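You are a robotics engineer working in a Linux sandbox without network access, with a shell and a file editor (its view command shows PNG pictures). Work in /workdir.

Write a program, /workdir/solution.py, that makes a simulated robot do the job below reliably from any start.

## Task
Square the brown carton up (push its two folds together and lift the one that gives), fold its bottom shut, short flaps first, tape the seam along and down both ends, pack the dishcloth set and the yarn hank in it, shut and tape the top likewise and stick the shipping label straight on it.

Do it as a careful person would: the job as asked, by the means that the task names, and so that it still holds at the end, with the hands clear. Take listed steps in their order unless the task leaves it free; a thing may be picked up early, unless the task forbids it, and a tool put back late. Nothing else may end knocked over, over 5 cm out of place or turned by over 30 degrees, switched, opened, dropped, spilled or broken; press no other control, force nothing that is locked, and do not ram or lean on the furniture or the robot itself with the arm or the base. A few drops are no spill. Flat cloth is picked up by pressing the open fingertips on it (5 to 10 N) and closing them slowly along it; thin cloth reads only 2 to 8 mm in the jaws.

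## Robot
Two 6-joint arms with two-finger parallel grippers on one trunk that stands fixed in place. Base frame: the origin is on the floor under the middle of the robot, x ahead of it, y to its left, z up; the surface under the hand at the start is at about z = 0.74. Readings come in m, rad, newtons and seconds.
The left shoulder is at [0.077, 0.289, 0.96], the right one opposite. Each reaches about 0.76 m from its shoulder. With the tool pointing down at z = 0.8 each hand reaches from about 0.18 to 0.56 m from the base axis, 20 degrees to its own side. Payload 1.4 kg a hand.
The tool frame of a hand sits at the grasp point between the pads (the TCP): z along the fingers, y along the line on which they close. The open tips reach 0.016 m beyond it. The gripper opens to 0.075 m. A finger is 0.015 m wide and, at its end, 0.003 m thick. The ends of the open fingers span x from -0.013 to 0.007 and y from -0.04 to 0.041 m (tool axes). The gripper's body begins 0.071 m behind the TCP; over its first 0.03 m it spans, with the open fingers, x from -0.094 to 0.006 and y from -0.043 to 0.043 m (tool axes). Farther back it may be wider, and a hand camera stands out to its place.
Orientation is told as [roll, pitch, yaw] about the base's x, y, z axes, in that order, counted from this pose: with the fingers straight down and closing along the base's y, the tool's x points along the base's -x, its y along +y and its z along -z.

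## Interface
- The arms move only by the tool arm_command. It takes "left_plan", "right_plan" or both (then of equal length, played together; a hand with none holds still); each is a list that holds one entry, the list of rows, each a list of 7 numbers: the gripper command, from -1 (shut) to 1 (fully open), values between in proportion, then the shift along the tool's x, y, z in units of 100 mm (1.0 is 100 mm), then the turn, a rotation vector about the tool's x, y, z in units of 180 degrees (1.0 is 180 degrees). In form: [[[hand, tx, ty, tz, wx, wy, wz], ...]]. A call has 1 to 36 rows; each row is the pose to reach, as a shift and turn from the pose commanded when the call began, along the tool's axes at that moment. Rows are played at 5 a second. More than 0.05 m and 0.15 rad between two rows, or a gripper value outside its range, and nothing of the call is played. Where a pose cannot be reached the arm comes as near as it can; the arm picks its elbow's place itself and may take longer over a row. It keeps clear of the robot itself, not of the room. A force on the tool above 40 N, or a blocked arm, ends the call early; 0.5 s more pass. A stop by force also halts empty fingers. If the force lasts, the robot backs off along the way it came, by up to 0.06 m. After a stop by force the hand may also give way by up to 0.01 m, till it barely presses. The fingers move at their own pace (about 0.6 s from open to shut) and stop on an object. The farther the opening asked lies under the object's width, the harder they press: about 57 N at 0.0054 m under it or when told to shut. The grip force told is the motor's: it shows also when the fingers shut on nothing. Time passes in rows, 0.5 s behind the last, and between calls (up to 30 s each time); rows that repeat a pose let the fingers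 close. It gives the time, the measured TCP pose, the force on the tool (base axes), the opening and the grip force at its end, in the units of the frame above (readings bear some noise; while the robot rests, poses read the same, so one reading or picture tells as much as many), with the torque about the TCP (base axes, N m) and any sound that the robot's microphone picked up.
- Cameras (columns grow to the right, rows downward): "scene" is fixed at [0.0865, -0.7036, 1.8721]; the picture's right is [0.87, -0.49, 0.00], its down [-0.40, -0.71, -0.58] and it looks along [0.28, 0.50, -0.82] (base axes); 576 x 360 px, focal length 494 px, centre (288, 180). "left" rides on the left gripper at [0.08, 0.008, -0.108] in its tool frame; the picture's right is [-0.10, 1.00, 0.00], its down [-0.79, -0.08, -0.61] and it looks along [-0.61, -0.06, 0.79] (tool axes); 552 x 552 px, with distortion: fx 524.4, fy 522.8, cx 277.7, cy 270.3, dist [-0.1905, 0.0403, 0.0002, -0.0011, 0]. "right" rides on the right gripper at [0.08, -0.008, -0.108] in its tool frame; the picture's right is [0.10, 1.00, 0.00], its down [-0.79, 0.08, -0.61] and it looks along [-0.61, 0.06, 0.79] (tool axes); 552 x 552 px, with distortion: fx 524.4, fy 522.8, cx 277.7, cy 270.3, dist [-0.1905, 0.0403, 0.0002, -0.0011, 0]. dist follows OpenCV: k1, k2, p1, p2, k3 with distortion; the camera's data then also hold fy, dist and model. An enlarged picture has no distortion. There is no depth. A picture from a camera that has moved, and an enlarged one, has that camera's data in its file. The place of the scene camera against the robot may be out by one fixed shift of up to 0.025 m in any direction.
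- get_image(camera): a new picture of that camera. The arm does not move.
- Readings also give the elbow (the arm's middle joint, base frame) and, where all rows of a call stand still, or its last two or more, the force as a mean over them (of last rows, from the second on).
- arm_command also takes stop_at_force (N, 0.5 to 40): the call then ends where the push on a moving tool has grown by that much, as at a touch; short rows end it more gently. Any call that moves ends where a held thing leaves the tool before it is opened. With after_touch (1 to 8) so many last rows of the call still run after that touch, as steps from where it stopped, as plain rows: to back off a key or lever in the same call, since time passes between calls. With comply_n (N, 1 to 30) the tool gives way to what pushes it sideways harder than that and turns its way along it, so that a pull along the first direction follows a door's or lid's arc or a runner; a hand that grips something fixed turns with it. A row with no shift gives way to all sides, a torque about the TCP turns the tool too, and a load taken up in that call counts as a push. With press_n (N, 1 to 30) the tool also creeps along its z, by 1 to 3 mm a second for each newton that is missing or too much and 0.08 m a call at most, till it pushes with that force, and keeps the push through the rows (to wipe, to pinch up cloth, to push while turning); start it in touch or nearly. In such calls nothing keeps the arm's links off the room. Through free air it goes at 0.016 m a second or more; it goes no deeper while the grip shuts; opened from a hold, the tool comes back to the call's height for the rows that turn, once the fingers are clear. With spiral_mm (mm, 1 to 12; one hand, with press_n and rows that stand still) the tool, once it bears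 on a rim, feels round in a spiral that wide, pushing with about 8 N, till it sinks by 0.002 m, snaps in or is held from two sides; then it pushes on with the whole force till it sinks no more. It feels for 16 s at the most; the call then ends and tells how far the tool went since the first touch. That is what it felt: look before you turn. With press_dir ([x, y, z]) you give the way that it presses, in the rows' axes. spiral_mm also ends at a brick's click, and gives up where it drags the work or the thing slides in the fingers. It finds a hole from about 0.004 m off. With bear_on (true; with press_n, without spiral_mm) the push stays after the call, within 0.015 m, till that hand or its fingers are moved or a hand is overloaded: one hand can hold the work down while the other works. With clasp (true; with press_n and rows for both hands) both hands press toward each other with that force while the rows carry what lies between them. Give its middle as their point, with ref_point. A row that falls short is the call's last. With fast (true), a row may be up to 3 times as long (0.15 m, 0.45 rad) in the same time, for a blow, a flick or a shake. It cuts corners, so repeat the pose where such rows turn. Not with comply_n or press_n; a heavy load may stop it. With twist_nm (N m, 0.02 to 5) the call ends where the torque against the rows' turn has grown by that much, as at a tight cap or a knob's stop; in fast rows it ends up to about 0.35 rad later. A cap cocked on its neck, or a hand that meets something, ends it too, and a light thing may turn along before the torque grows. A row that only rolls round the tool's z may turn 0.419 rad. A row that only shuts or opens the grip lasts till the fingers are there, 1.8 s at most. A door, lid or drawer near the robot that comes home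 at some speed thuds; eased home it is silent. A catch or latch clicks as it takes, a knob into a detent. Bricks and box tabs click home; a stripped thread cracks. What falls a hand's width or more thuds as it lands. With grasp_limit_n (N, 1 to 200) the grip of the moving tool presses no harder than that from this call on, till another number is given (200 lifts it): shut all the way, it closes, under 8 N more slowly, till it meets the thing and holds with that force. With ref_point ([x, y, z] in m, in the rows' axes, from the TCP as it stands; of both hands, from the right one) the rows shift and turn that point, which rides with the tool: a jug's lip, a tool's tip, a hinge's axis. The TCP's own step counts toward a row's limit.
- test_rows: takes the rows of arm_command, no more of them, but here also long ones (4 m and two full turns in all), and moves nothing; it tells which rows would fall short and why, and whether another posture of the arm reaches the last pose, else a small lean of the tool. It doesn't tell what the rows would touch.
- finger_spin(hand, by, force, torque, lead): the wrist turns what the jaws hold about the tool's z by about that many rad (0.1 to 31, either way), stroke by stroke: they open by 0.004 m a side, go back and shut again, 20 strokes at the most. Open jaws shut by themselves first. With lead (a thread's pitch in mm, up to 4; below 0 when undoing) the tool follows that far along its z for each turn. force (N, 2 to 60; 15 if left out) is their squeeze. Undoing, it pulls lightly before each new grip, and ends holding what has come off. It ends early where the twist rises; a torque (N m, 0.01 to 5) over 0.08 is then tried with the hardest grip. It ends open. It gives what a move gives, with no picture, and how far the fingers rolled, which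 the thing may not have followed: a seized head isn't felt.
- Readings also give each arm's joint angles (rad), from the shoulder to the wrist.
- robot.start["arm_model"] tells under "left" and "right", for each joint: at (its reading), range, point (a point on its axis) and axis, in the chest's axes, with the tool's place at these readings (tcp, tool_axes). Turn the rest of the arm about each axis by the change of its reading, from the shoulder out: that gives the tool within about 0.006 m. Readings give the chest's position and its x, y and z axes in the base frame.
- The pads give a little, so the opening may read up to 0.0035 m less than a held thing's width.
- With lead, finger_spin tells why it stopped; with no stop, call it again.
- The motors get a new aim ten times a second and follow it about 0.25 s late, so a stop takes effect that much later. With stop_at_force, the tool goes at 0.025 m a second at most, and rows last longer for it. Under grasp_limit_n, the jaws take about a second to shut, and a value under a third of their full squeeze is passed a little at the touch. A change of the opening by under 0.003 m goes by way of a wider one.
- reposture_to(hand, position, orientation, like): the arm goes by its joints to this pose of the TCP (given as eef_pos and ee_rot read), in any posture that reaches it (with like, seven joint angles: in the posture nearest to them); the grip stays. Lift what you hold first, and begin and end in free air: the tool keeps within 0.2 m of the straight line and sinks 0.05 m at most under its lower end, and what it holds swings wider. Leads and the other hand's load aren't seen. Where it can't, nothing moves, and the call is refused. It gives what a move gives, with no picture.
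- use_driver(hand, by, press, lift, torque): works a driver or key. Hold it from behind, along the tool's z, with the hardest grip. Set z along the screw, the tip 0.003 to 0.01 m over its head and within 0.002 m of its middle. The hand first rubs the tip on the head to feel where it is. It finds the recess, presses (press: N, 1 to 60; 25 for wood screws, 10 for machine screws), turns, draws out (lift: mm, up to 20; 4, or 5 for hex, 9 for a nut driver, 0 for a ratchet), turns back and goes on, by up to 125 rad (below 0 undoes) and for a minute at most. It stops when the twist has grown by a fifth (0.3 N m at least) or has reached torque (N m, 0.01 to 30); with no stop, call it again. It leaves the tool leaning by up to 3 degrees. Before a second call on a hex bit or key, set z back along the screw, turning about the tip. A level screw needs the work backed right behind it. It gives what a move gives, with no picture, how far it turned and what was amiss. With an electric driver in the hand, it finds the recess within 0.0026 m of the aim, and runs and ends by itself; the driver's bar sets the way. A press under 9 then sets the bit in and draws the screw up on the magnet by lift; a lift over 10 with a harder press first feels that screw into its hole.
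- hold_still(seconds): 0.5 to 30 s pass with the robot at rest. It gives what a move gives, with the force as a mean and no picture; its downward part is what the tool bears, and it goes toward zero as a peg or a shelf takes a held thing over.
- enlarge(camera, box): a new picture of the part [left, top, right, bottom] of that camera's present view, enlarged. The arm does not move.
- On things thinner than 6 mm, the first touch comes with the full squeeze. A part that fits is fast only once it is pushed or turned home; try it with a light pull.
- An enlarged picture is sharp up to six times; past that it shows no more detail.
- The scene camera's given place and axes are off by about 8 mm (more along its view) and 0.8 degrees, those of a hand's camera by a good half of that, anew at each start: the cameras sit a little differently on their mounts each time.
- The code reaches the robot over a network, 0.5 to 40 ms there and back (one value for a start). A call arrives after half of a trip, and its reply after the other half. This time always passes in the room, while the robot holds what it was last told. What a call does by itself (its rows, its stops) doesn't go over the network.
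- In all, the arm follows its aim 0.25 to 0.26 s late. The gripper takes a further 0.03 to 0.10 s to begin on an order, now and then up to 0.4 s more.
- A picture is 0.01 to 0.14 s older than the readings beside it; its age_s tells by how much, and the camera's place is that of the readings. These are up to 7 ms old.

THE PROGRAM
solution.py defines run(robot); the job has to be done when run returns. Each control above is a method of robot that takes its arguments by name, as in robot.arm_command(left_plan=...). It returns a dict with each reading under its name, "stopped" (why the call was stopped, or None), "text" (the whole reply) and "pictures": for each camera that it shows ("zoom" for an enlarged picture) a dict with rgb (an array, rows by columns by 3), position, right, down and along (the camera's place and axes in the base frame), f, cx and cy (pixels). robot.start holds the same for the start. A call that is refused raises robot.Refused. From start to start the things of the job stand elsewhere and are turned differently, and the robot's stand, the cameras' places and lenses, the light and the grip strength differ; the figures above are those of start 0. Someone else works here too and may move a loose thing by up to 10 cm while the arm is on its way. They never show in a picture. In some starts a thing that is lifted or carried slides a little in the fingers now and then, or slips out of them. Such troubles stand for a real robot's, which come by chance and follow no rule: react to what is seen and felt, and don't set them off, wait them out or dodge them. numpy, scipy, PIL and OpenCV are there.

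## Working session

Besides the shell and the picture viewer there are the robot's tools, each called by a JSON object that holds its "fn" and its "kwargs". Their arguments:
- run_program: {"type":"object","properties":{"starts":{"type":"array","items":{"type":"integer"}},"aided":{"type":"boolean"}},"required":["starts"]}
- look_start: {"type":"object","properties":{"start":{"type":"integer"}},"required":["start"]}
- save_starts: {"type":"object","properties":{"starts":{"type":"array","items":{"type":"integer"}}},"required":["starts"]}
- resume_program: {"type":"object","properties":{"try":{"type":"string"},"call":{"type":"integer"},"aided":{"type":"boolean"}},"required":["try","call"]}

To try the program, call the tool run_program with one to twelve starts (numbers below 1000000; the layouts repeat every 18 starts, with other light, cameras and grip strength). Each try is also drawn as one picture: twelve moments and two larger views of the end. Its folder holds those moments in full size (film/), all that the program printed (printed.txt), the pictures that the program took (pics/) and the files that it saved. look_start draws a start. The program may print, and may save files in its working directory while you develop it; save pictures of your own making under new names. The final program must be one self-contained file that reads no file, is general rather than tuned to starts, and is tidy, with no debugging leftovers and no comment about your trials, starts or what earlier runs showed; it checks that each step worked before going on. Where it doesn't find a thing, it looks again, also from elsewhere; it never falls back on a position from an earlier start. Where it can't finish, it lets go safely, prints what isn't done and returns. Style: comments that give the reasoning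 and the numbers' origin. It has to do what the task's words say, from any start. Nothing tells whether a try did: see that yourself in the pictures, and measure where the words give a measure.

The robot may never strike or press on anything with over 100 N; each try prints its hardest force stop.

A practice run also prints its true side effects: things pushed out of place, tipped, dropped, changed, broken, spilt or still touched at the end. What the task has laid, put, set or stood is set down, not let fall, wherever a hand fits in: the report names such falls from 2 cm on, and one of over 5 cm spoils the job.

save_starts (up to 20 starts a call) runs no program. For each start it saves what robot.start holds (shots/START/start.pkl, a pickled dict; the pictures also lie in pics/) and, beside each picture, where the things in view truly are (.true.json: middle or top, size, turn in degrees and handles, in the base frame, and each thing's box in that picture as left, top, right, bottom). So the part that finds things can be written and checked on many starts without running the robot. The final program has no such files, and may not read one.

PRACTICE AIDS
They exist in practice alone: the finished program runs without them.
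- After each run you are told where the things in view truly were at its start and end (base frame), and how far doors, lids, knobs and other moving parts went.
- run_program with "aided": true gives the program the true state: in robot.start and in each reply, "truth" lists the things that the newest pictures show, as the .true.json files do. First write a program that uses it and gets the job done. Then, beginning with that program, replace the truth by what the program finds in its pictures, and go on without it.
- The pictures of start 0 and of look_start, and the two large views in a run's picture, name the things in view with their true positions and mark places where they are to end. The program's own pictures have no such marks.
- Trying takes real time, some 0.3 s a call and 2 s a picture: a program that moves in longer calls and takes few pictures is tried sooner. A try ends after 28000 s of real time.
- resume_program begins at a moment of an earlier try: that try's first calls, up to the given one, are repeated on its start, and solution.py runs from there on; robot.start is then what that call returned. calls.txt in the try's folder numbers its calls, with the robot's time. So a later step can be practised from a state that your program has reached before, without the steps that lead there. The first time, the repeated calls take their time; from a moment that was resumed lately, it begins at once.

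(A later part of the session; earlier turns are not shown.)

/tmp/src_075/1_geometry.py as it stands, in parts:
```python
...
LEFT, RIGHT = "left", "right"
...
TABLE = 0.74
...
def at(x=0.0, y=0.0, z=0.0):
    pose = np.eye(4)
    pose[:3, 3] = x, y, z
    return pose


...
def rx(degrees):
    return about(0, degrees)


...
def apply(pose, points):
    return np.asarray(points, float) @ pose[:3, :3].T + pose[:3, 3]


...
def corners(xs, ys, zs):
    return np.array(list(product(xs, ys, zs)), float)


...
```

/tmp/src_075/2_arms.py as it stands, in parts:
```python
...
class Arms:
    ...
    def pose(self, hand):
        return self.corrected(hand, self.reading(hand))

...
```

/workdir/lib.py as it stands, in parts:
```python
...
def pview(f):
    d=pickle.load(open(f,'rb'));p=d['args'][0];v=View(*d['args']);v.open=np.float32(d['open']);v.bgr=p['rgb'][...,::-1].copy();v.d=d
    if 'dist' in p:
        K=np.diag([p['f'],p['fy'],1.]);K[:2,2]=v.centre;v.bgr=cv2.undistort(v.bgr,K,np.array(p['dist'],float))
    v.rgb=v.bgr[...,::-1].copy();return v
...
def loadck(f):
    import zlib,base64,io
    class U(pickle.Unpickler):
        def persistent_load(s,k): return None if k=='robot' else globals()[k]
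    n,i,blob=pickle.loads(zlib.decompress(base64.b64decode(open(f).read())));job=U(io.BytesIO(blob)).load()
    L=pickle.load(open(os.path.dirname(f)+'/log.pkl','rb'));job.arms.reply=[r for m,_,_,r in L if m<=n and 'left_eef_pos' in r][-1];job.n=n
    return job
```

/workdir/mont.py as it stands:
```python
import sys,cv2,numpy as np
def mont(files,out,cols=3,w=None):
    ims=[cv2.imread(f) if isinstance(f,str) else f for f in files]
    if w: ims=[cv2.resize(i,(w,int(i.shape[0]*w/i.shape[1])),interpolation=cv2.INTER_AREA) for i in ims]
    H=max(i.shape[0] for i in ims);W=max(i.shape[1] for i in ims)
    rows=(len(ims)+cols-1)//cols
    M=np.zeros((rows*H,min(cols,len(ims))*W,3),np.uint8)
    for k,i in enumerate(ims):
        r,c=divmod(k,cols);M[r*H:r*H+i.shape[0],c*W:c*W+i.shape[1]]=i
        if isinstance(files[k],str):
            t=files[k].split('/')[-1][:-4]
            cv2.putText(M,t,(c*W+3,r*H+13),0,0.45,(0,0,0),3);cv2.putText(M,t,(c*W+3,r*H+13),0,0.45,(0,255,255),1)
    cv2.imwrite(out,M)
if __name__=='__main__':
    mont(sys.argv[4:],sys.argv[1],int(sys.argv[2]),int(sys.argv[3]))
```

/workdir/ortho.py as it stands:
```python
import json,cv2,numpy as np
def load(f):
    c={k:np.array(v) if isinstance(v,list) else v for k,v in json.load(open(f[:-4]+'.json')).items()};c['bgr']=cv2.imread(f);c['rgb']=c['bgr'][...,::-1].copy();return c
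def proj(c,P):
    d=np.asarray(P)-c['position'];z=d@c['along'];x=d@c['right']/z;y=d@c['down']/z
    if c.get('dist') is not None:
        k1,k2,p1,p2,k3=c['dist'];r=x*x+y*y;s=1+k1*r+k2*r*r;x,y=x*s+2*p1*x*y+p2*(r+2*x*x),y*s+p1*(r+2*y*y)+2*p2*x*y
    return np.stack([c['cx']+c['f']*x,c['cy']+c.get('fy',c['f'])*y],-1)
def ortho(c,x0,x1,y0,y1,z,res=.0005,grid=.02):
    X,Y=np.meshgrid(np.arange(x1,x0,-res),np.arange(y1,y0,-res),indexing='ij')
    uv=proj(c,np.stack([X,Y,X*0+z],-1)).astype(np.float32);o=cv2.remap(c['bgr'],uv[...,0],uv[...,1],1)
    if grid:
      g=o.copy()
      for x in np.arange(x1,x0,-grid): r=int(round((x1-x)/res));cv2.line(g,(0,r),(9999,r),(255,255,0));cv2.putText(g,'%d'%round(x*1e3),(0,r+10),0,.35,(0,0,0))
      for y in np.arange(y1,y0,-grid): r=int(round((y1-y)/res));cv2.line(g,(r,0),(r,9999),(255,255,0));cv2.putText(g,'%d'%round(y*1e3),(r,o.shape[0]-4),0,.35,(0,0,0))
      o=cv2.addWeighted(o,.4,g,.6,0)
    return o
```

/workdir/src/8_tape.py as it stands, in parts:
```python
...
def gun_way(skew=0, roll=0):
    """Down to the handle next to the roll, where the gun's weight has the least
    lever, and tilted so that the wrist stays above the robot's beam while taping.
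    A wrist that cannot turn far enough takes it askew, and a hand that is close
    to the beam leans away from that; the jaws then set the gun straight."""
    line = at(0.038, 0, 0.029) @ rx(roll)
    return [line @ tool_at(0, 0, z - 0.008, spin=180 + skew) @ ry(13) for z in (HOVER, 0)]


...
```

```bash
cd /workdir; grep -H '\] tape ' runs/076*/out.txt | grep -E '0\.0[345]' | cut -c1-120; grep -E '_best_way.* r|find tape|reach tape|spots|put_gun' runs/076_start77/out.txt | cut -c1-130; F=$(grep -H '\] tape ' runs/076*/out.txt | grep -E '0\.0[345]' | sed -E 's/out.txt:\[([0-9]+)\].*/dbg_\1_tape.jpg/'); rm -f v/a.png; python3 mont.py v/a.png 4 400 runs/076_start77/dbg_{211_carton,218_find_tape}.jpg $F; cat src/2_arms.py
```

```text
runs/076_start67/out.txt:[296] tape right [0.054 0.667 0.688 0.702 0.716 0.722]
runs/076_start67/out.txt:[485] tape right [0.035 0.672 0.685 0.703 0.714 0.696]
[97] find tape gun scene (0.314, -0.207, -79.9) None
[98] find tape gun scene (0.313, -0.206, -79.9) None
[104] spots (0.42, -0.02, -1.5) (0.4, 0.05, 3.7) (0.415, 0.145, 0.0)
[105]  choose _best_way:1385 l [0.75, (0.004, -0.0, -0.0)] spare 0.28 gap 0.028 robot 0.0s
[216]  choose _best_way:1385 r [0.167, (0.038, 0.001, -1.2)] spare 0.75 gap 0.018 carton 0.1s
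[218] find tape gun hand (0.315, -0.201, -79.4) None
[234]  choose _best_way:1385 r [0.167, (0.038, 0.001, -1.2)] spare 0.77 gap 0.011 carton 0.1s
[236] find tape gun hand (0.315, -0.202, -79.5) None
[237] reach tape gun [-0.003 -0.002  0.002]
[259] WARN choose put_gun_back:1929 r [0.0, 0.0] spare 0.74 gap 0.003 carton 0.1s
[264]  choose _best_way:1385 r [0.167, (0.038, 0.001, -1.2)] spare 0.77 gap 0.012 carton 0.1s
[266] find tape gun hand (0.311, -0.203, -79.4) None
[313]  choose _best_way:1385 l [0.0, (0.0, 0.0, 180.0)] spare 0.70 gap 0.037 robot 0.0s
[313]  choose _best_way:1385 l [0.0, (0.0, 0.0, 180.0)] spare 0.70 gap 0.037 robot 0.0s
[333]  choose _best_way:1385 l [0.0, (0.0, 0.0, -0.0)] spare 0.36 gap 0.021 robot 0.0s
[333]  choose _best_way:1385 l [0.0, (0.0, 0.0, -0.0)] spare 0.36 gap 0.021 robot 0.0s
[407]  choose _best_way:1385 r [0.167, (0.038, 0.001, -1.2)] spare 0.75 gap 0.022 carton 0.1s
[409] find tape gun hand (0.312, -0.203, -79.4) None
[435]  choose _best_way:1385 r [0.167, (0.038, 0.001, -1.2)] spare 0.75 gap 0.024 carton 0.1s
[437] find tape gun hand (0.311, -0.203, -79.4) None
[438] reach tape gun [-0.003 -0.002  0.002]
[461]  choose put_gun_back:1929 r [0.0, 0.0] spare 0.74 gap 0.040 carton 0.1s
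[466]  choose _best_way:1385 r [0.0, (0.038, 0.0, -0.0)] spare 0.74 gap 0.028 tape gun 0.1s
[468] find tape gun hand (0.311, -0.208, -79.5) None
[489]  choose _best_way:1385 r [0.0, (-0.056, 0.0, 90.0)] spare 0.27 gap 0.009 tape gun 0.0s
# -------------------------------------------------------------------- motion

ROWS_PER_SECOND, ROWS_PER_CALL = 5, 36
ROW_SHIFT, ROW_TURN = 0.047, 0.14  # just inside what one row may do
AIR = 0.03  # kept round a travelling arm: it covers sag and cut corners
# The beam under the arms, as far out as test_rows keeps the hands from it.
BEAM = Block(at(), (-0.3, -0.5, TABLE), (0.16, 0.5, 0.9))


def each(value_of):
    return {hand: value_of(hand) for hand in SIDE}


@dataclass
class Load:
    """What a hand holds, in the tool's axes."""
    name: str = ""
    balls: tuple = ()
    weight: float = 0.0
    middle: tuple = (0.0, 0.0, 0.0)
    contact: tuple = (0.0, 0.0, 0.0)  # where the hand's push acts


class Arms:
    """Moves the arms. They are soft, so a push is had by commanding each
    joint as far beyond its aim as the torque for that push deflects it."""

    def __init__(self, robot):
        self.robot, self.reply = robot, robot.start
        self.zero = {hand: np.zeros(6) for hand in SIDE}  # joints at reading 0
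        self.shift = dict.fromkeys(SIDE, at())  # of the mounts, from the model's
        self.sense = {hand: np.zeros(6) for hand in SIDE}  # their last way
        self.torque = {hand: np.zeros(6) for hand in SIDE}
        self.push = {hand: np.zeros(3) for hand in SIDE}
        self.aim, self.sent = each(self.pose), each(self.reading)
        self.home = each(self.joints)
        self.unsure = set(SIDE)  # hands whose commanded pose is only guessed
        self.idle = set(SIDE)  # hands that may be sent out of the other's way
        self.jaws = {hand: WIDE for hand in SIDE}
        self.load = {hand: Load() for hand in SIDE}
        self.heard = ""
        self.chance = np.random.default_rng(0)
        # The obstacles by name. The robot's own are its mast and the arms' mounts.
        self.room = {
            "table": [Block(at(), (-1, -2, 0), (2, 2, TABLE))],
            "robot": [Block(at(), (-0.3, -0.08, 0), (0.0, 0.08, 2))]
            + [Block(at(*mount(hand)), (-0.05, -0.05, -0.1), (0.05, 0.05, 0.0))
               for hand in SIDE]}

    # ---- readings

    def reading(self, hand):
        roll, pitch, yaw = np.degrees(self.reply[hand + "_ee_rot"])
        return (at(*self.reply[hand + "_eef_pos"])
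                @ rz(yaw) @ ry(pitch) @ rx(roll) @ DOWN)

    def unread(self, hand, joints):
        """How far the joints truly are beyond their readings."""
        sag = np.r_[0, SAG * np.sin(np.cumsum(joints[1:4])), 0, 0]
        return (self.zero[hand] + sag - FLEX * self.torque[hand]
                - PLAY * self.sense[hand])

    def corrected(self, hand, reading):
        joints = joints_of(hand, reading)[0]
        return self.shift[hand] @ tool_of(hand, joints + self.unread(hand, joints))

    def pose(self, hand):
        return self.corrected(hand, self.reading(hand))

    def solve(self, hand, poses):
        """As joints_of, for the arm as it has been calibrated."""
        return joints_of(hand, inverse(self.shift[hand]) @ poses, self.zero[hand])

    def nearest(self, hand, pose):
        """A pose within the joints' ranges. Where need be, it keeps the fingers'
        place and gives up some of their direction."""
        low = LOWEST + np.maximum(self.zero[hand], 0) + 0.02
        high = HIGHEST + np.minimum(self.zero[hand], 0) - 0.02
        for _ in range(8):
            joints, spare = self.solve(hand, pose)
            if spare > 0.015:
                break
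            near = tool_of(hand, np.clip(joints, low, high))
            pose = at(*(pose - near)[:3, 3]) @ near
        return pose

    def adjust(self, hand, zero, shift):
        joints = self.solve(hand, self.aim[hand])[0]
        self.zero[hand] = self.zero[hand] + zero
        self.shift[hand] = self.shift[hand] @ shift
        self.aim[hand] = self.shift[hand] @ tool_of(hand, joints + zero)

    def tips(self, hand, frame=at()):
        """Where the fingers' ends are, in a frame."""
        return apply(inverse(frame) @ self.pose(hand), TIP)

    def opening(self, hand):
        return self.reply[hand + "_gripper_width"]

    def joints(self, hand):
        return joints_of(hand, self.aim[hand])[0]

    # ---- straight moves

    def move(self, paths=None, push=None, jaws=None, speed=0.12, dwell=0.0):
        """Take hands along poses (as many for one as for the other) while
        their pushes change to the given ones. A hand that moves and is given
        no push ends with none."""
        paths, push, jaws = dict(paths or {}), dict(push or {}), jaws or {}
        self.jaws.update(jaws)
        for hand in {*push, *jaws} - set(paths):
            paths[hand] = self.aim[hand]
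            push.setdefault(hand, self.push[hand])
        self.idle -= set(paths)
        count = max(np.size(path) // 16 for path in paths.values())
        stops = {hand: zip(np.broadcast_to(path, (count, 4, 4)).copy(),
                           np.zeros((count, 3)) + push.get(hand, 0.0))
                 for hand, path in paths.items()}
        rows = [{hand: (self.aim[hand], self.push[hand]) for hand in paths}]
        for _ in range(count):
            goal = {hand: next(stops[hand]) for hand in paths}
            rows += self._subdivide(rows[-1], goal, speed)
        rows += rows[-1:] * round(dwell * ROWS_PER_SECOND)
        commands = [{hand: self._command(hand, *row[hand]) for hand in paths}
                    for row in rows[1:]]
        self._run(commands)

    def _run(self, commands, jolts=1, cuts=6):
        """Play commands. A call also ends at a row that the robot cuts short to
        keep clear of itself, and when a chattering fingertip trips the force
        limit for an instant; a few times, the rest is played all the same."""
        rows = [{hand: self.sent[hand] for hand in commands[0]}]
        for goal in commands:
            last = rows[-1]
            steps = 1 + int(max(
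                max(apart(last[h], goal[h]) / ROW_SHIFT,
                    length(turn_between(last[h], goal[h])) / ROW_TURN) for h in goal))
            rows += [{h: blend(last[h], goal[h], (i + 1) / steps) for h in goal}
                     for i in range(steps)]
        played = self._play(rows[1:1 + ROWS_PER_CALL])
        stopped, rest = self.reply["stopped"], rows[1 + played:]
        # A stop also takes the push from a hand that was holding the work.
        holding = any(self.push[hand].any() for hand in SIDE if hand not in rows[0])
        if stopped and jolts and "force" in stopped and not holding:
            self._run(rows[played:], jolts - 1, cuts)
        elif stopped or rest and not cuts:
            for hand in SIDE if stopped else rows[0]:
                self.aim[hand], self.push[hand] = self.pose(hand), np.zeros(3)
            raise Setback(stopped or "the robot is in its own way")
        elif rest:
            self._run(rest, jolts, cuts - (played < ROWS_PER_CALL))

    def lower(self, hand, depth):
        """Go down, by a depth at most, till something holds the hand up."""
        for _ in range(round(depth / 0.008)):
            before = self.pose(hand)[2, 3]
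            self.move({hand: at(z=-0.008) @ self.aim[hand]})
            if self.pose(hand)[2, 3] > max(self.aim[hand][2, 3] + 0.005, before - 0.003):
                return True
        return False

    def back_off(self, hand):
        """Stop pushing, let go of what is only pinched, and draw back."""
        empty = not self.load[hand].name
        self.move(push={hand: 0.0}, dwell=0.4,
                  jaws={hand: max(self.jaws[hand], 0.015)} if empty else None)
        way = [at(z=0.3 * back) @ self.aim[hand] @ at(z=-back) for back in np.r_[0:0.06:7j]]
        clear = self.gaps(hand, joints_of(hand, way)[0]).min(1) >= min(
            self.gaps(hand, self.joints(hand)).min(), 0.01)
        farthest = np.flatnonzero(clear & (self.solve(hand, way)[1] > 0)).max(initial=0)
        self.move({hand: way[farthest]}, speed=0.05)

    def shut(self, hand, force):
        """Shut a hand on something, pressing no harder than a force."""
        self.jaws[hand] = 0
        self._play([{hand: self.sent[hand]}] * 7, grasp_limit_n=force)

    @staticmethod
    def _subdivide(start, goal, speed):
        """Rows that keep to the speed, to 0.12 rad and to 3 N a row."""
        ends = {hand: start[hand] + goal[hand] for hand in goal}
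        steps = 1 + int(max(
            max(apart(a, b) * ROWS_PER_SECOND / speed,
                length(turn_between(a, b)) / 0.12, length(g - f) / 3)
            for a, f, b, g in ends.values()))
        return [{hand: (blend(a, b, share), f + share * (g - f))
                 for hand, (a, f, b, g) in ends.items()}
                for share in np.arange(1, steps + 1) / steps]

    def _command(self, hand, pose, push):
        """The pose to command so that the hand gets to `pose` and pushes."""
        pose = self.nearest(hand, pose)
        (before, joints), load = self.solve(hand, [self.aim[hand], pose])[0], self.load[hand]
        moved = (joints - before) / TRAIL
        self.sense[hand] = np.clip(self.sense[hand] + 1.5 * moved, -1, 1)
        self.aim[hand], self.push[hand] = pose, push
        self.torque[hand] = (torques(hand, joints, load.contact, push)
                             + torques(hand, joints, load.middle, (0, 0, load.weight)))
        joints = (joints - self.unread(hand, joints) + TRAIL * self.sense[hand]
                  + self.torque[hand] / STIFFNESS)
        return tool_of(hand, np.clip(joints, LOWEST + 0.003, HIGHEST - 0.003))

    def _play(self, commands, **options):
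        """One call of arm_command; returns the number of rows that it began."""
        plans = {}
        for hand in commands[0]:
            start, grip = self.sent[hand], 2 * self.jaws[hand] / WIDE - 1
            plans[hand + "_plan"] = [[
                np.r_[grip, 10 * (inverse(start) @ row[hand])[:3, 3],
                      turn_between(start, row[hand]) / np.pi].tolist()
                for row in commands]]
        self.reply = self.robot.arm_command(**plans, **options)
        self.heard += str(self.reply.get("heard", ""))
        text = self.reply["text"]
        ended = re.search(r"stopped in row (\d+)|as the arm can: row (\d+)", text)
        played = min(int(ended[ended.lastindex]), len(commands)) if ended else len(commands)
        for hand, last in commands[played - 1].items():
            before = commands[played - 2][hand] if played > 1 else self.sent[hand]
            short = re.search(hand + r" hand out of reach.*short by (\S+) m and (\S+) rad", text)
            if short:
                step = apart(before, last) + 0.2 * length(turn_between(before, last))
                missing = float(short[1]) + 0.2 * float(short[2])
                last = blend(last, before, missing / max(step, missing, 1e-6))
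                self.unsure.add(hand)
            self.sent[hand] = last
        if self.reply["stopped"]:
            self.sent, self.unsure = each(self.reading), set(SIDE)
        return played

    def _anchor(self, hand):
        """Rows count from the commanded pose, which no reading tells. Only
        reposture_to sets it outright, so it is sent where the hand is."""
        pose, reading = self.pose(hand), self.reading(hand)
        try:
            self.reply = self.robot.reposture_to(
                hand=hand, position=list(self.reply[hand + "_eef_pos"]),
                orientation=list(self.reply[hand + "_ee_rot"]),
                like=list(self.reply[hand + "_joint angles"]))
        except self.robot.Refused:
            return
        self.aim[hand], self.sent[hand] = pose, reading
        self.unsure.discard(hand)

    # ---- keeping clear

    def bulk(self, hand, joints=None, opening=None):
        """The balls of an arm, then those of its fingers and its load, for one
        posture or many."""
        frames = links(hand, self.joints(hand) if joints is None else joints)
        opening = self.jaws[hand] if opening is None else opening
        held = [*PALM_BALLS, *finger_balls(opening), *self.load[hand].balls]
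        parts = UPPER_ARM_BALLS, FOREARM_BALLS, WRIST_BALLS, held
        return np.concatenate(list(map(place_balls, frames, parts)), -2)

    def gaps(self, hand, joints, opening=None, touching=()):
        """The air between an arm and each obstacle. Its fingers and its load
        do not count against what they are meant to be touching, and the other
        arm does not count at all if it is named as "arm" there."""
        balls = self.bulk(hand, joints, opening)
        gaps = [block.gap(balls[..., :ARM_BALLS if name in touching else None, :])
                for name, blocks in self.room.items() for block in blocks]
        # The robot goes by its readings when it keeps clear of itself.
        read = self.bulk(hand, joints - self.zero[hand], opening)
        gaps.append(BEAM.gap(read - np.r_[self.shift[hand][:3, 3], 0]))
        if "arm" not in touching:
            gaps.append(gap_between(balls, self.bulk(OTHER[hand])))
        return np.stack(gaps, -1)

    def ease(self, hand, poses, opening=None, touching=()):
        """How easily an arm takes all of these poses: 1 with 0.3 rad in every
        joint and 0.03 m of air to spare, below 0 if it cannot take them."""
        joints = joints_of(hand, poses)[0]
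        ease = min(self.solve(hand, poses)[1].min() / 0.3, 1)
        if ease < -1:
            return ease - 10
        if OTHER[hand] in self.idle:
            touching = (*touching, "arm")
        return min(ease, self.gaps(hand, joints, opening, touching).min() / AIR)

    def choose(self, hand, options, poses_of, opening=None, touching=(),
               cost=lambda *option: 0.0):
        """The option (a tuple) whose poses come easiest, less their cost. The
        last fifth of the ease counts five times."""
        def merit(option):
            ease = self.ease(hand, poses_of(*option), opening, touching)
            return ease + 4 * min(ease - 0.2, 0) - cost(*option)
        return max(options, key=merit)

    def travel(self, hand, pose, opening=None):
        """Go to a pose through free air, by the joints and round obstacles."""
        if hand in self.unsure:
            self._anchor(hand)
        opening = self.jaws[hand] if opening is None else opening
        goal, other = joints_of(hand, self.nearest(hand, pose))[0], OTHER[hand]
        if other in self.idle:
            balls = self.bulk(hand, goal)
            self.park(other, lambda bulk: 10 * max(0.1 - gap_between(balls, bulk), 0))
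        route = self._route(hand, goal, max(opening, self.jaws[hand]))
        self.move({hand: tool_of(hand, route)}, jaws={hand: opening}, speed=0.22)

    def park(self, hand, nuisance):
        """Leave an arm idle, and draw it in if its bulk is then less of a nuisance."""
        now = self.joints(hand)

        def cost(joints):
            tight = self.gaps(hand, joints).min() < AIR / 2
            return nuisance(self.bulk(hand, joints)) + tight + 0.005 * length(joints - now)

        best = min([now] + [np.array([swing, *bent, np.pi / 2, now[5]])
                            for swing in np.arange(-1.2, 0.7, 0.3) for bent in DRAWN_IN], key=cost)
        idle, self.idle = self.idle | {hand}, set()
        if best is not now:
            self.travel(hand, tool_of(hand, best))
        self.idle = idle

    def _route(self, hand, goal, opening):
        """The straight way if it is clear; else a detour, found by moving two
        waypoints about at random and keeping what improves it."""
        start = self.joints(hand)
        air = np.minimum(self.gaps(hand, np.array([start, goal]), opening), AIR)
        stride = np.array([0.08, 0.08, 0.08, 0.11, 0.11, 0.11])  # rad a row

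        def rate(waypoints):
            stops = [start, *waypoints, goal]
            route = np.vstack([
                np.linspace(a, b, 2 + int(length((b - a) / stride)))[1:]
                for a, b in zip(stops, stops[1:])])
            # Where it is tight at an end, the air asked for grows from there.
            grown = 0.004 * np.arange(len(route))[:, None]
            asked = np.minimum(air[0] + grown, air[1] + grown[::-1])
            lack = np.minimum(asked, AIR) - self.gaps(hand, route, opening)
            lack = max(lack.max() - 0.002, 0)
            way = length(np.diff(stops, axis=0) / stride).sum()
            return 5000 * lack + way, lack, route

        _, lack, route = rate([])
        if not lack:
            return route
        waypoints = np.linspace(start, goal, 4)[1:3]
        best, chance = rate(waypoints), self.chance
        for count in range(600):
            if count > 150 and not best[1]:
                break
            change = chance.normal(size=(chance.integers(1, 3), 6))
            change *= chance.choice([0.1, 0.3, 0.6]) * (chance.random(6) < 0.6)
            trial = np.clip(waypoints + change, ROAM_LOW, ROAM_HIGH)
            rated = rate(trial)
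            if rated[0] < best[0]:
                best, waypoints = rated, trial
        return best[2]


# Detours stay in front of the robot, the only part of the room that is seen.
ROAM_LOW = np.array([-1.3, -0.6, 0.5, -1.45, 0.15, -2.0])
ROAM_HIGH = np.array([1.3, 1.4, 2.8, 1.45, 3.0, 2.0])
DRAWN_IN = (0.0, 1.5, 1.3), (-0.45, 1.8, 1.4), (-0.45, 1.2, 1.3)  # shoulder, elbow, wrist
```

View /workdir/v/a.png

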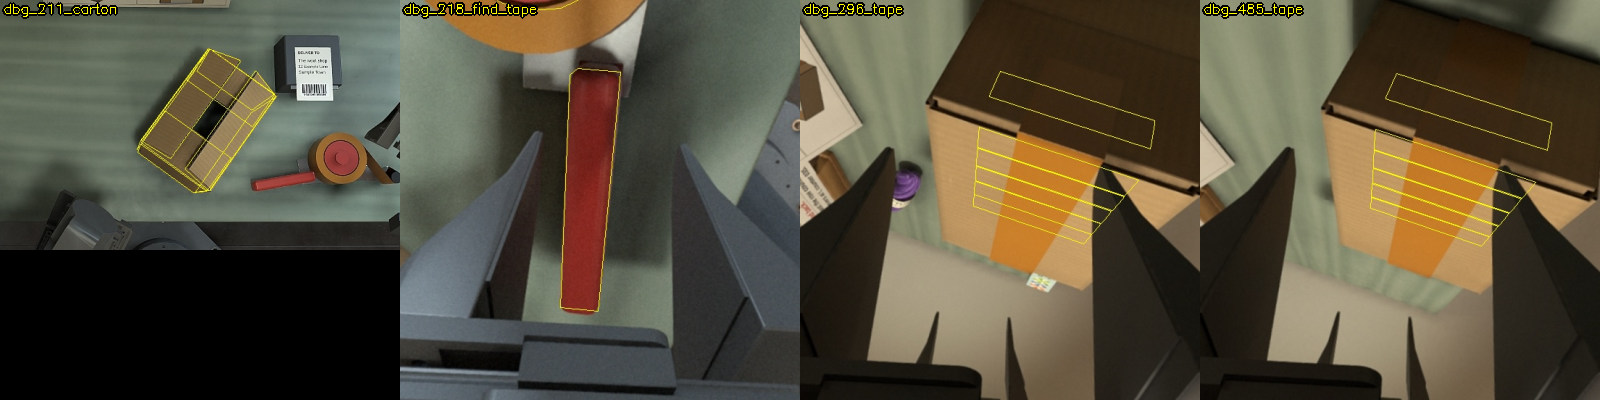

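```bash
cd /workdir; cat > /tmp/t3.py <<'E'
import sys; sys.path.insert(0,'/workdir')
from lib import *
j=loadck('runs/076_start77/ck5'); L=pickle.load(open('runs/076_start77/log.pkl','rb'))
for n,name,kw,r in L:
    if n in (219,237,410,438):
        j.arms.reply=r; P=j.arms.pose(RIGHT)
        print(n,len(kw['right_plan'][0]),(apply(P,corners((-.013,.007),(-.028,.028),(.016,)))[:,2]-TABLE),r['right_force'],r['right_moment'])
for roll in (0,-5,-10,-20): print(roll,apply(gun_way(0,roll)[-1],corners((-.013,.007),(-.028,.028),(.016,)))[:,2]*1000)
E
python3 /tmp/t3.py; grep -h 'reach tape' runs/07[3456]*/out.txt | tr -d '[]' | awk '{print $NF}' | sort -n | uniq -c | tr '\n' ';'; grep -hB2 'reach tape' runs/07[3456]*/out.txt | grep -o 'r \[[0-9.]*' | sort | uniq -c | tr '\n' ';'
```

```text
     11 -0.002;     33 -0.001;     23 -0.;     13 0.;     16 0.001;     10 0.002;      1 0.004;      1 0.006;      1 0.007;      1 0.017;      1 0.021;     73 r [0.0;     24 r [0.167;      4 r [0.5;      2 r [0.667;      1 r [1.167;      1 r [1.333;      1 r [1.667;      1 r [2.167;Traceback (most recent call last):
  File "/tmp/t3.py", line 7, in <module>
    print(n,len(kw['right_plan'][0]),(apply(P,corners((-.013,.007),(-.028,.028),(.016,)))[:,2]-TABLE),r['right_force'],r['right_moment'])
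                ~~^^^^^^^^^^^^^^
TypeError: string indices must be integers, not 'str'
```

```bash
cd /workdir; sed -i "s/len(kw\['right_plan'\]\[0\])/kw[:40]/" /tmp/t3.py; python3 /tmp/t3.py; grep -HB3 -E 'reach tape.* 0.0(0[4-9]|[12].)\]' runs/07[3456]*/out.txt | cut -c6-150; grep -E '^ *(219|237)\b' runs/076_start77/calls.txt | cut -c1-200
```

```text
219 attempt:2245>tape:2380>take_gun:1912>tak [0.007 0.002 0.011 0.007] [-0.6, -0.5, 1.0] [0.07, 0.05, 0.0]
237 attempt:2245>tape:2380>take_gun:1912>tak [0.007 0.002 0.011 0.007] [-0.8, 1.1, 7.2] [0.08, 0.18, -0.05]
410 attempt:2245>tape:2380>take_gun:1912>tak [0.007 0.003 0.012 0.007] [0.9, 0.3, 0.3] [0.05, 0.04, -0.02]
438 attempt:2245>tape:2380>take_gun:1912>tak [0.007 0.002 0.012 0.007] [-2.0, 1.7, 7.6] [0.08, 0.18, -0.1]
0 [2.486 2.486 6.985 6.985]
-5 [0.146 5.027 4.628 9.509]
-10 [-1.974  7.751  2.457 12.181]
-20 [-5.492 13.661 -1.264 17.889]
073_start50/out.txt-[241] !! attempt:2207>tape:2341>take_gun:1890>take:1396>_run:415 right hand out of reac row 7 (row 7: the arm would meet the 
073_start50/out.txt-[242] !! attempt:2207>tape:2341>take_gun:1890>take:1396>_run:426>_run:415 right hand out of reac row 1 (row 1: the arm would 
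073_start50/out.txt-[243] !! empt:2207>tape:2341>take_gun:1890>take:1396>_run:426>_run:426>_run:415 right hand out of reac row 1 (row 1: the arm 
073_start50/out.txt:[243] reach tape gun [0.005 0.002 0.017]

073_start50/out.txt-[248] find tape gun hand (0.213, -0.269, -75.0) None
073_start50/out.txt-[249] !! attempt:2207>tape:2341>take_gun:1890>take:1396>_run:415 right hand out of reac row 8 (row 8: the arm would meet the 
073_start50/out.txt-[250] !! attempt:2207>tape:2341>take_gun:1890>take:1396>_run:426>_run:415 right hand out of reac row 1 (row 1: the arm would 
073_start50/out.txt:[250] reach tape gun [-0.001 -0.001  0.006]

075_start68/out.txt-[241] !! attempt:2225>tape:2359>take_gun:1903>take:1406>_run:415 right hand out of reac row 8 (row 8: the arm would meet the 
075_start68/out.txt-[242] !! attempt:2225>tape:2359>take_gun:1903>take:1406>_run:426>_run:415 right hand out of reac row 1 (row 1: the arm would 
075_start68/out.txt-[243] !! empt:2225>tape:2359>take_gun:1903>take:1406>_run:426>_run:426>_run:415 right hand out of reac row 1 (row 1: the arm 
075_start68/out.txt:[243] reach tape gun [0.003 0.001 0.021]

075_start68/out.txt-[248] find tape gun hand (0.215, -0.27, -75.0) None
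075_start68/out.txt-[249] !! attempt:2225>tape:2359>take_gun:1903>take:1406>_run:415 right hand out of reac row 8 (row 8: the arm would meet the 
075_start68/out.txt-[250] !! attempt:2225>tape:2359>take_gun:1903>take:1406>_run:426>_run:415 right hand out of reac row 1 (row 1: the arm would 
075_start68/out.txt:[250] reach tape gun [-0.002  0.001  0.007]

075_start69/out.txt-[255] hold [-0.001  0.066  0.007] T wall - b[-,-,-,-] t[-,-,-,-]
075_start69/out.txt-[255]  choose _best_way:1376 r [2.167, (0.038, -0.001, -22.9)] spare 0.07 gap 0.012 carton 0.0s
075_start69/out.txt-[257] find tape gun hand (0.418, -0.282, -29.1) None
075_start69/out.txt:[258] reach tape gun [-0.001 -0.004  0.004]
219 428.1 s arm_command
237 459.0 s arm_command
```

```bash
cd /workdir; cp -r src /tmp/src_076; cat > /tmp/e.py <<'E'
import sys; sys.path.insert(0,'/workdir'); from ed import *
sub(8,'''    line = at(0.038, 0, 0.029) @ rx(roll)
''','''    line = at(0.038, 0, 0.029 + 0.0004 * abs(roll)) @ rx(roll)  # leaning lowers one fingertip
''')
E
python3 /tmp/e.py; grep -n -A7 -E '^def (yaw_of|on_table|tool_at|apply|place_balls)' src/1_geometry.py | cut -d- -f2- | cut -c1-110; sed -n '/^class Block/,/^def /p' src/1_geometry.py; cat > /tmp/t4.py <<'E'
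import sys; sys.path.insert(0,'/workdir')
from lib import *
fs=['runs/075_start70/dbg_%s_find_tape.pkl'%n for n in (377,388,390)]+['runs/076_start77/dbg_098_find_tape.pkl']
rows=[]
for f in fs:
    v=pview(f); o=np.uint8(np.clip((v.red+v.yellow)*128,0,255))
    im=np.vstack([v.bgr,cv2.applyColorMap(o,cv2.COLORMAP_JET)]); rows.append(cv2.resize(im,None,fx=620/im.shape[0],fy=620/im.shape[0]))
cv2.imwrite('v/a.png',np.hstack(rows))
E
rm -f v/a.png; python3 /tmp/t4.py
```

```text
72:def apply(pose, points):
    return np.asarray(points, float) @ pose[:3, :3].T + pose[:3, 3]


76:def on_table(x, y, yaw=0.0):
    return at(x, y, TABLE) @ rz(yaw)


80:def yaw_of(pose):
    return np.degrees(np.arctan2(pose[1, 0], pose[0, 0]))


def wrap(degrees, period=360):
    return (degrees + period / 2) % period - period / 2


-
119:def tool_at(x, y, z, heading=0.0, lean=0.0, roll=0.0, spin=0.0):
    """The TCP's pose. From straight down, the fingers lean to point toward
    the heading, roll to point to its left, and spin about their own axis."""
    return at(x, y, z) @ rz(heading) @ ry(-lean) @ rx(roll) @ rz(spin) @ DOWN


def tips_at(*place, **angles):
    """As tool_at, but it is the fingers' ends that come to the place."""
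-
241:def place_balls(poses, balls):
    """Balls given in a frame, at each of that frame's poses."""
    balls = np.asarray(balls, float)
    points = np.column_stack([balls[:, :3], np.ones(len(balls))])
    placed = points @ np.swapaxes(poses, -1, -2)
    placed[..., 3] = balls[:, 3]
    return placed

class Block:
    """A box in a frame of its own, between two opposite corners."""
    frame: np.ndarray
    low: tuple
    high: tuple

    def distance(self, points):
        """How far points are outside of it (negative inside)."""
        local = apply(inverse(self.frame), points)
        beyond = np.maximum(self.low - local, local - self.high)
        return length(np.maximum(beyond, 0)) + np.minimum(beyond.max(-1), 0)

    def points(self, count):
        """A grid through it, with so many points along each edge."""
        return apply(self.frame, corners(*np.linspace(self.low, self.high, count).T))

    def gap(self, balls):
        return (self.distance(balls[..., :3]) - balls[..., 3]).min(-1)


def gap_between(balls, others):
```

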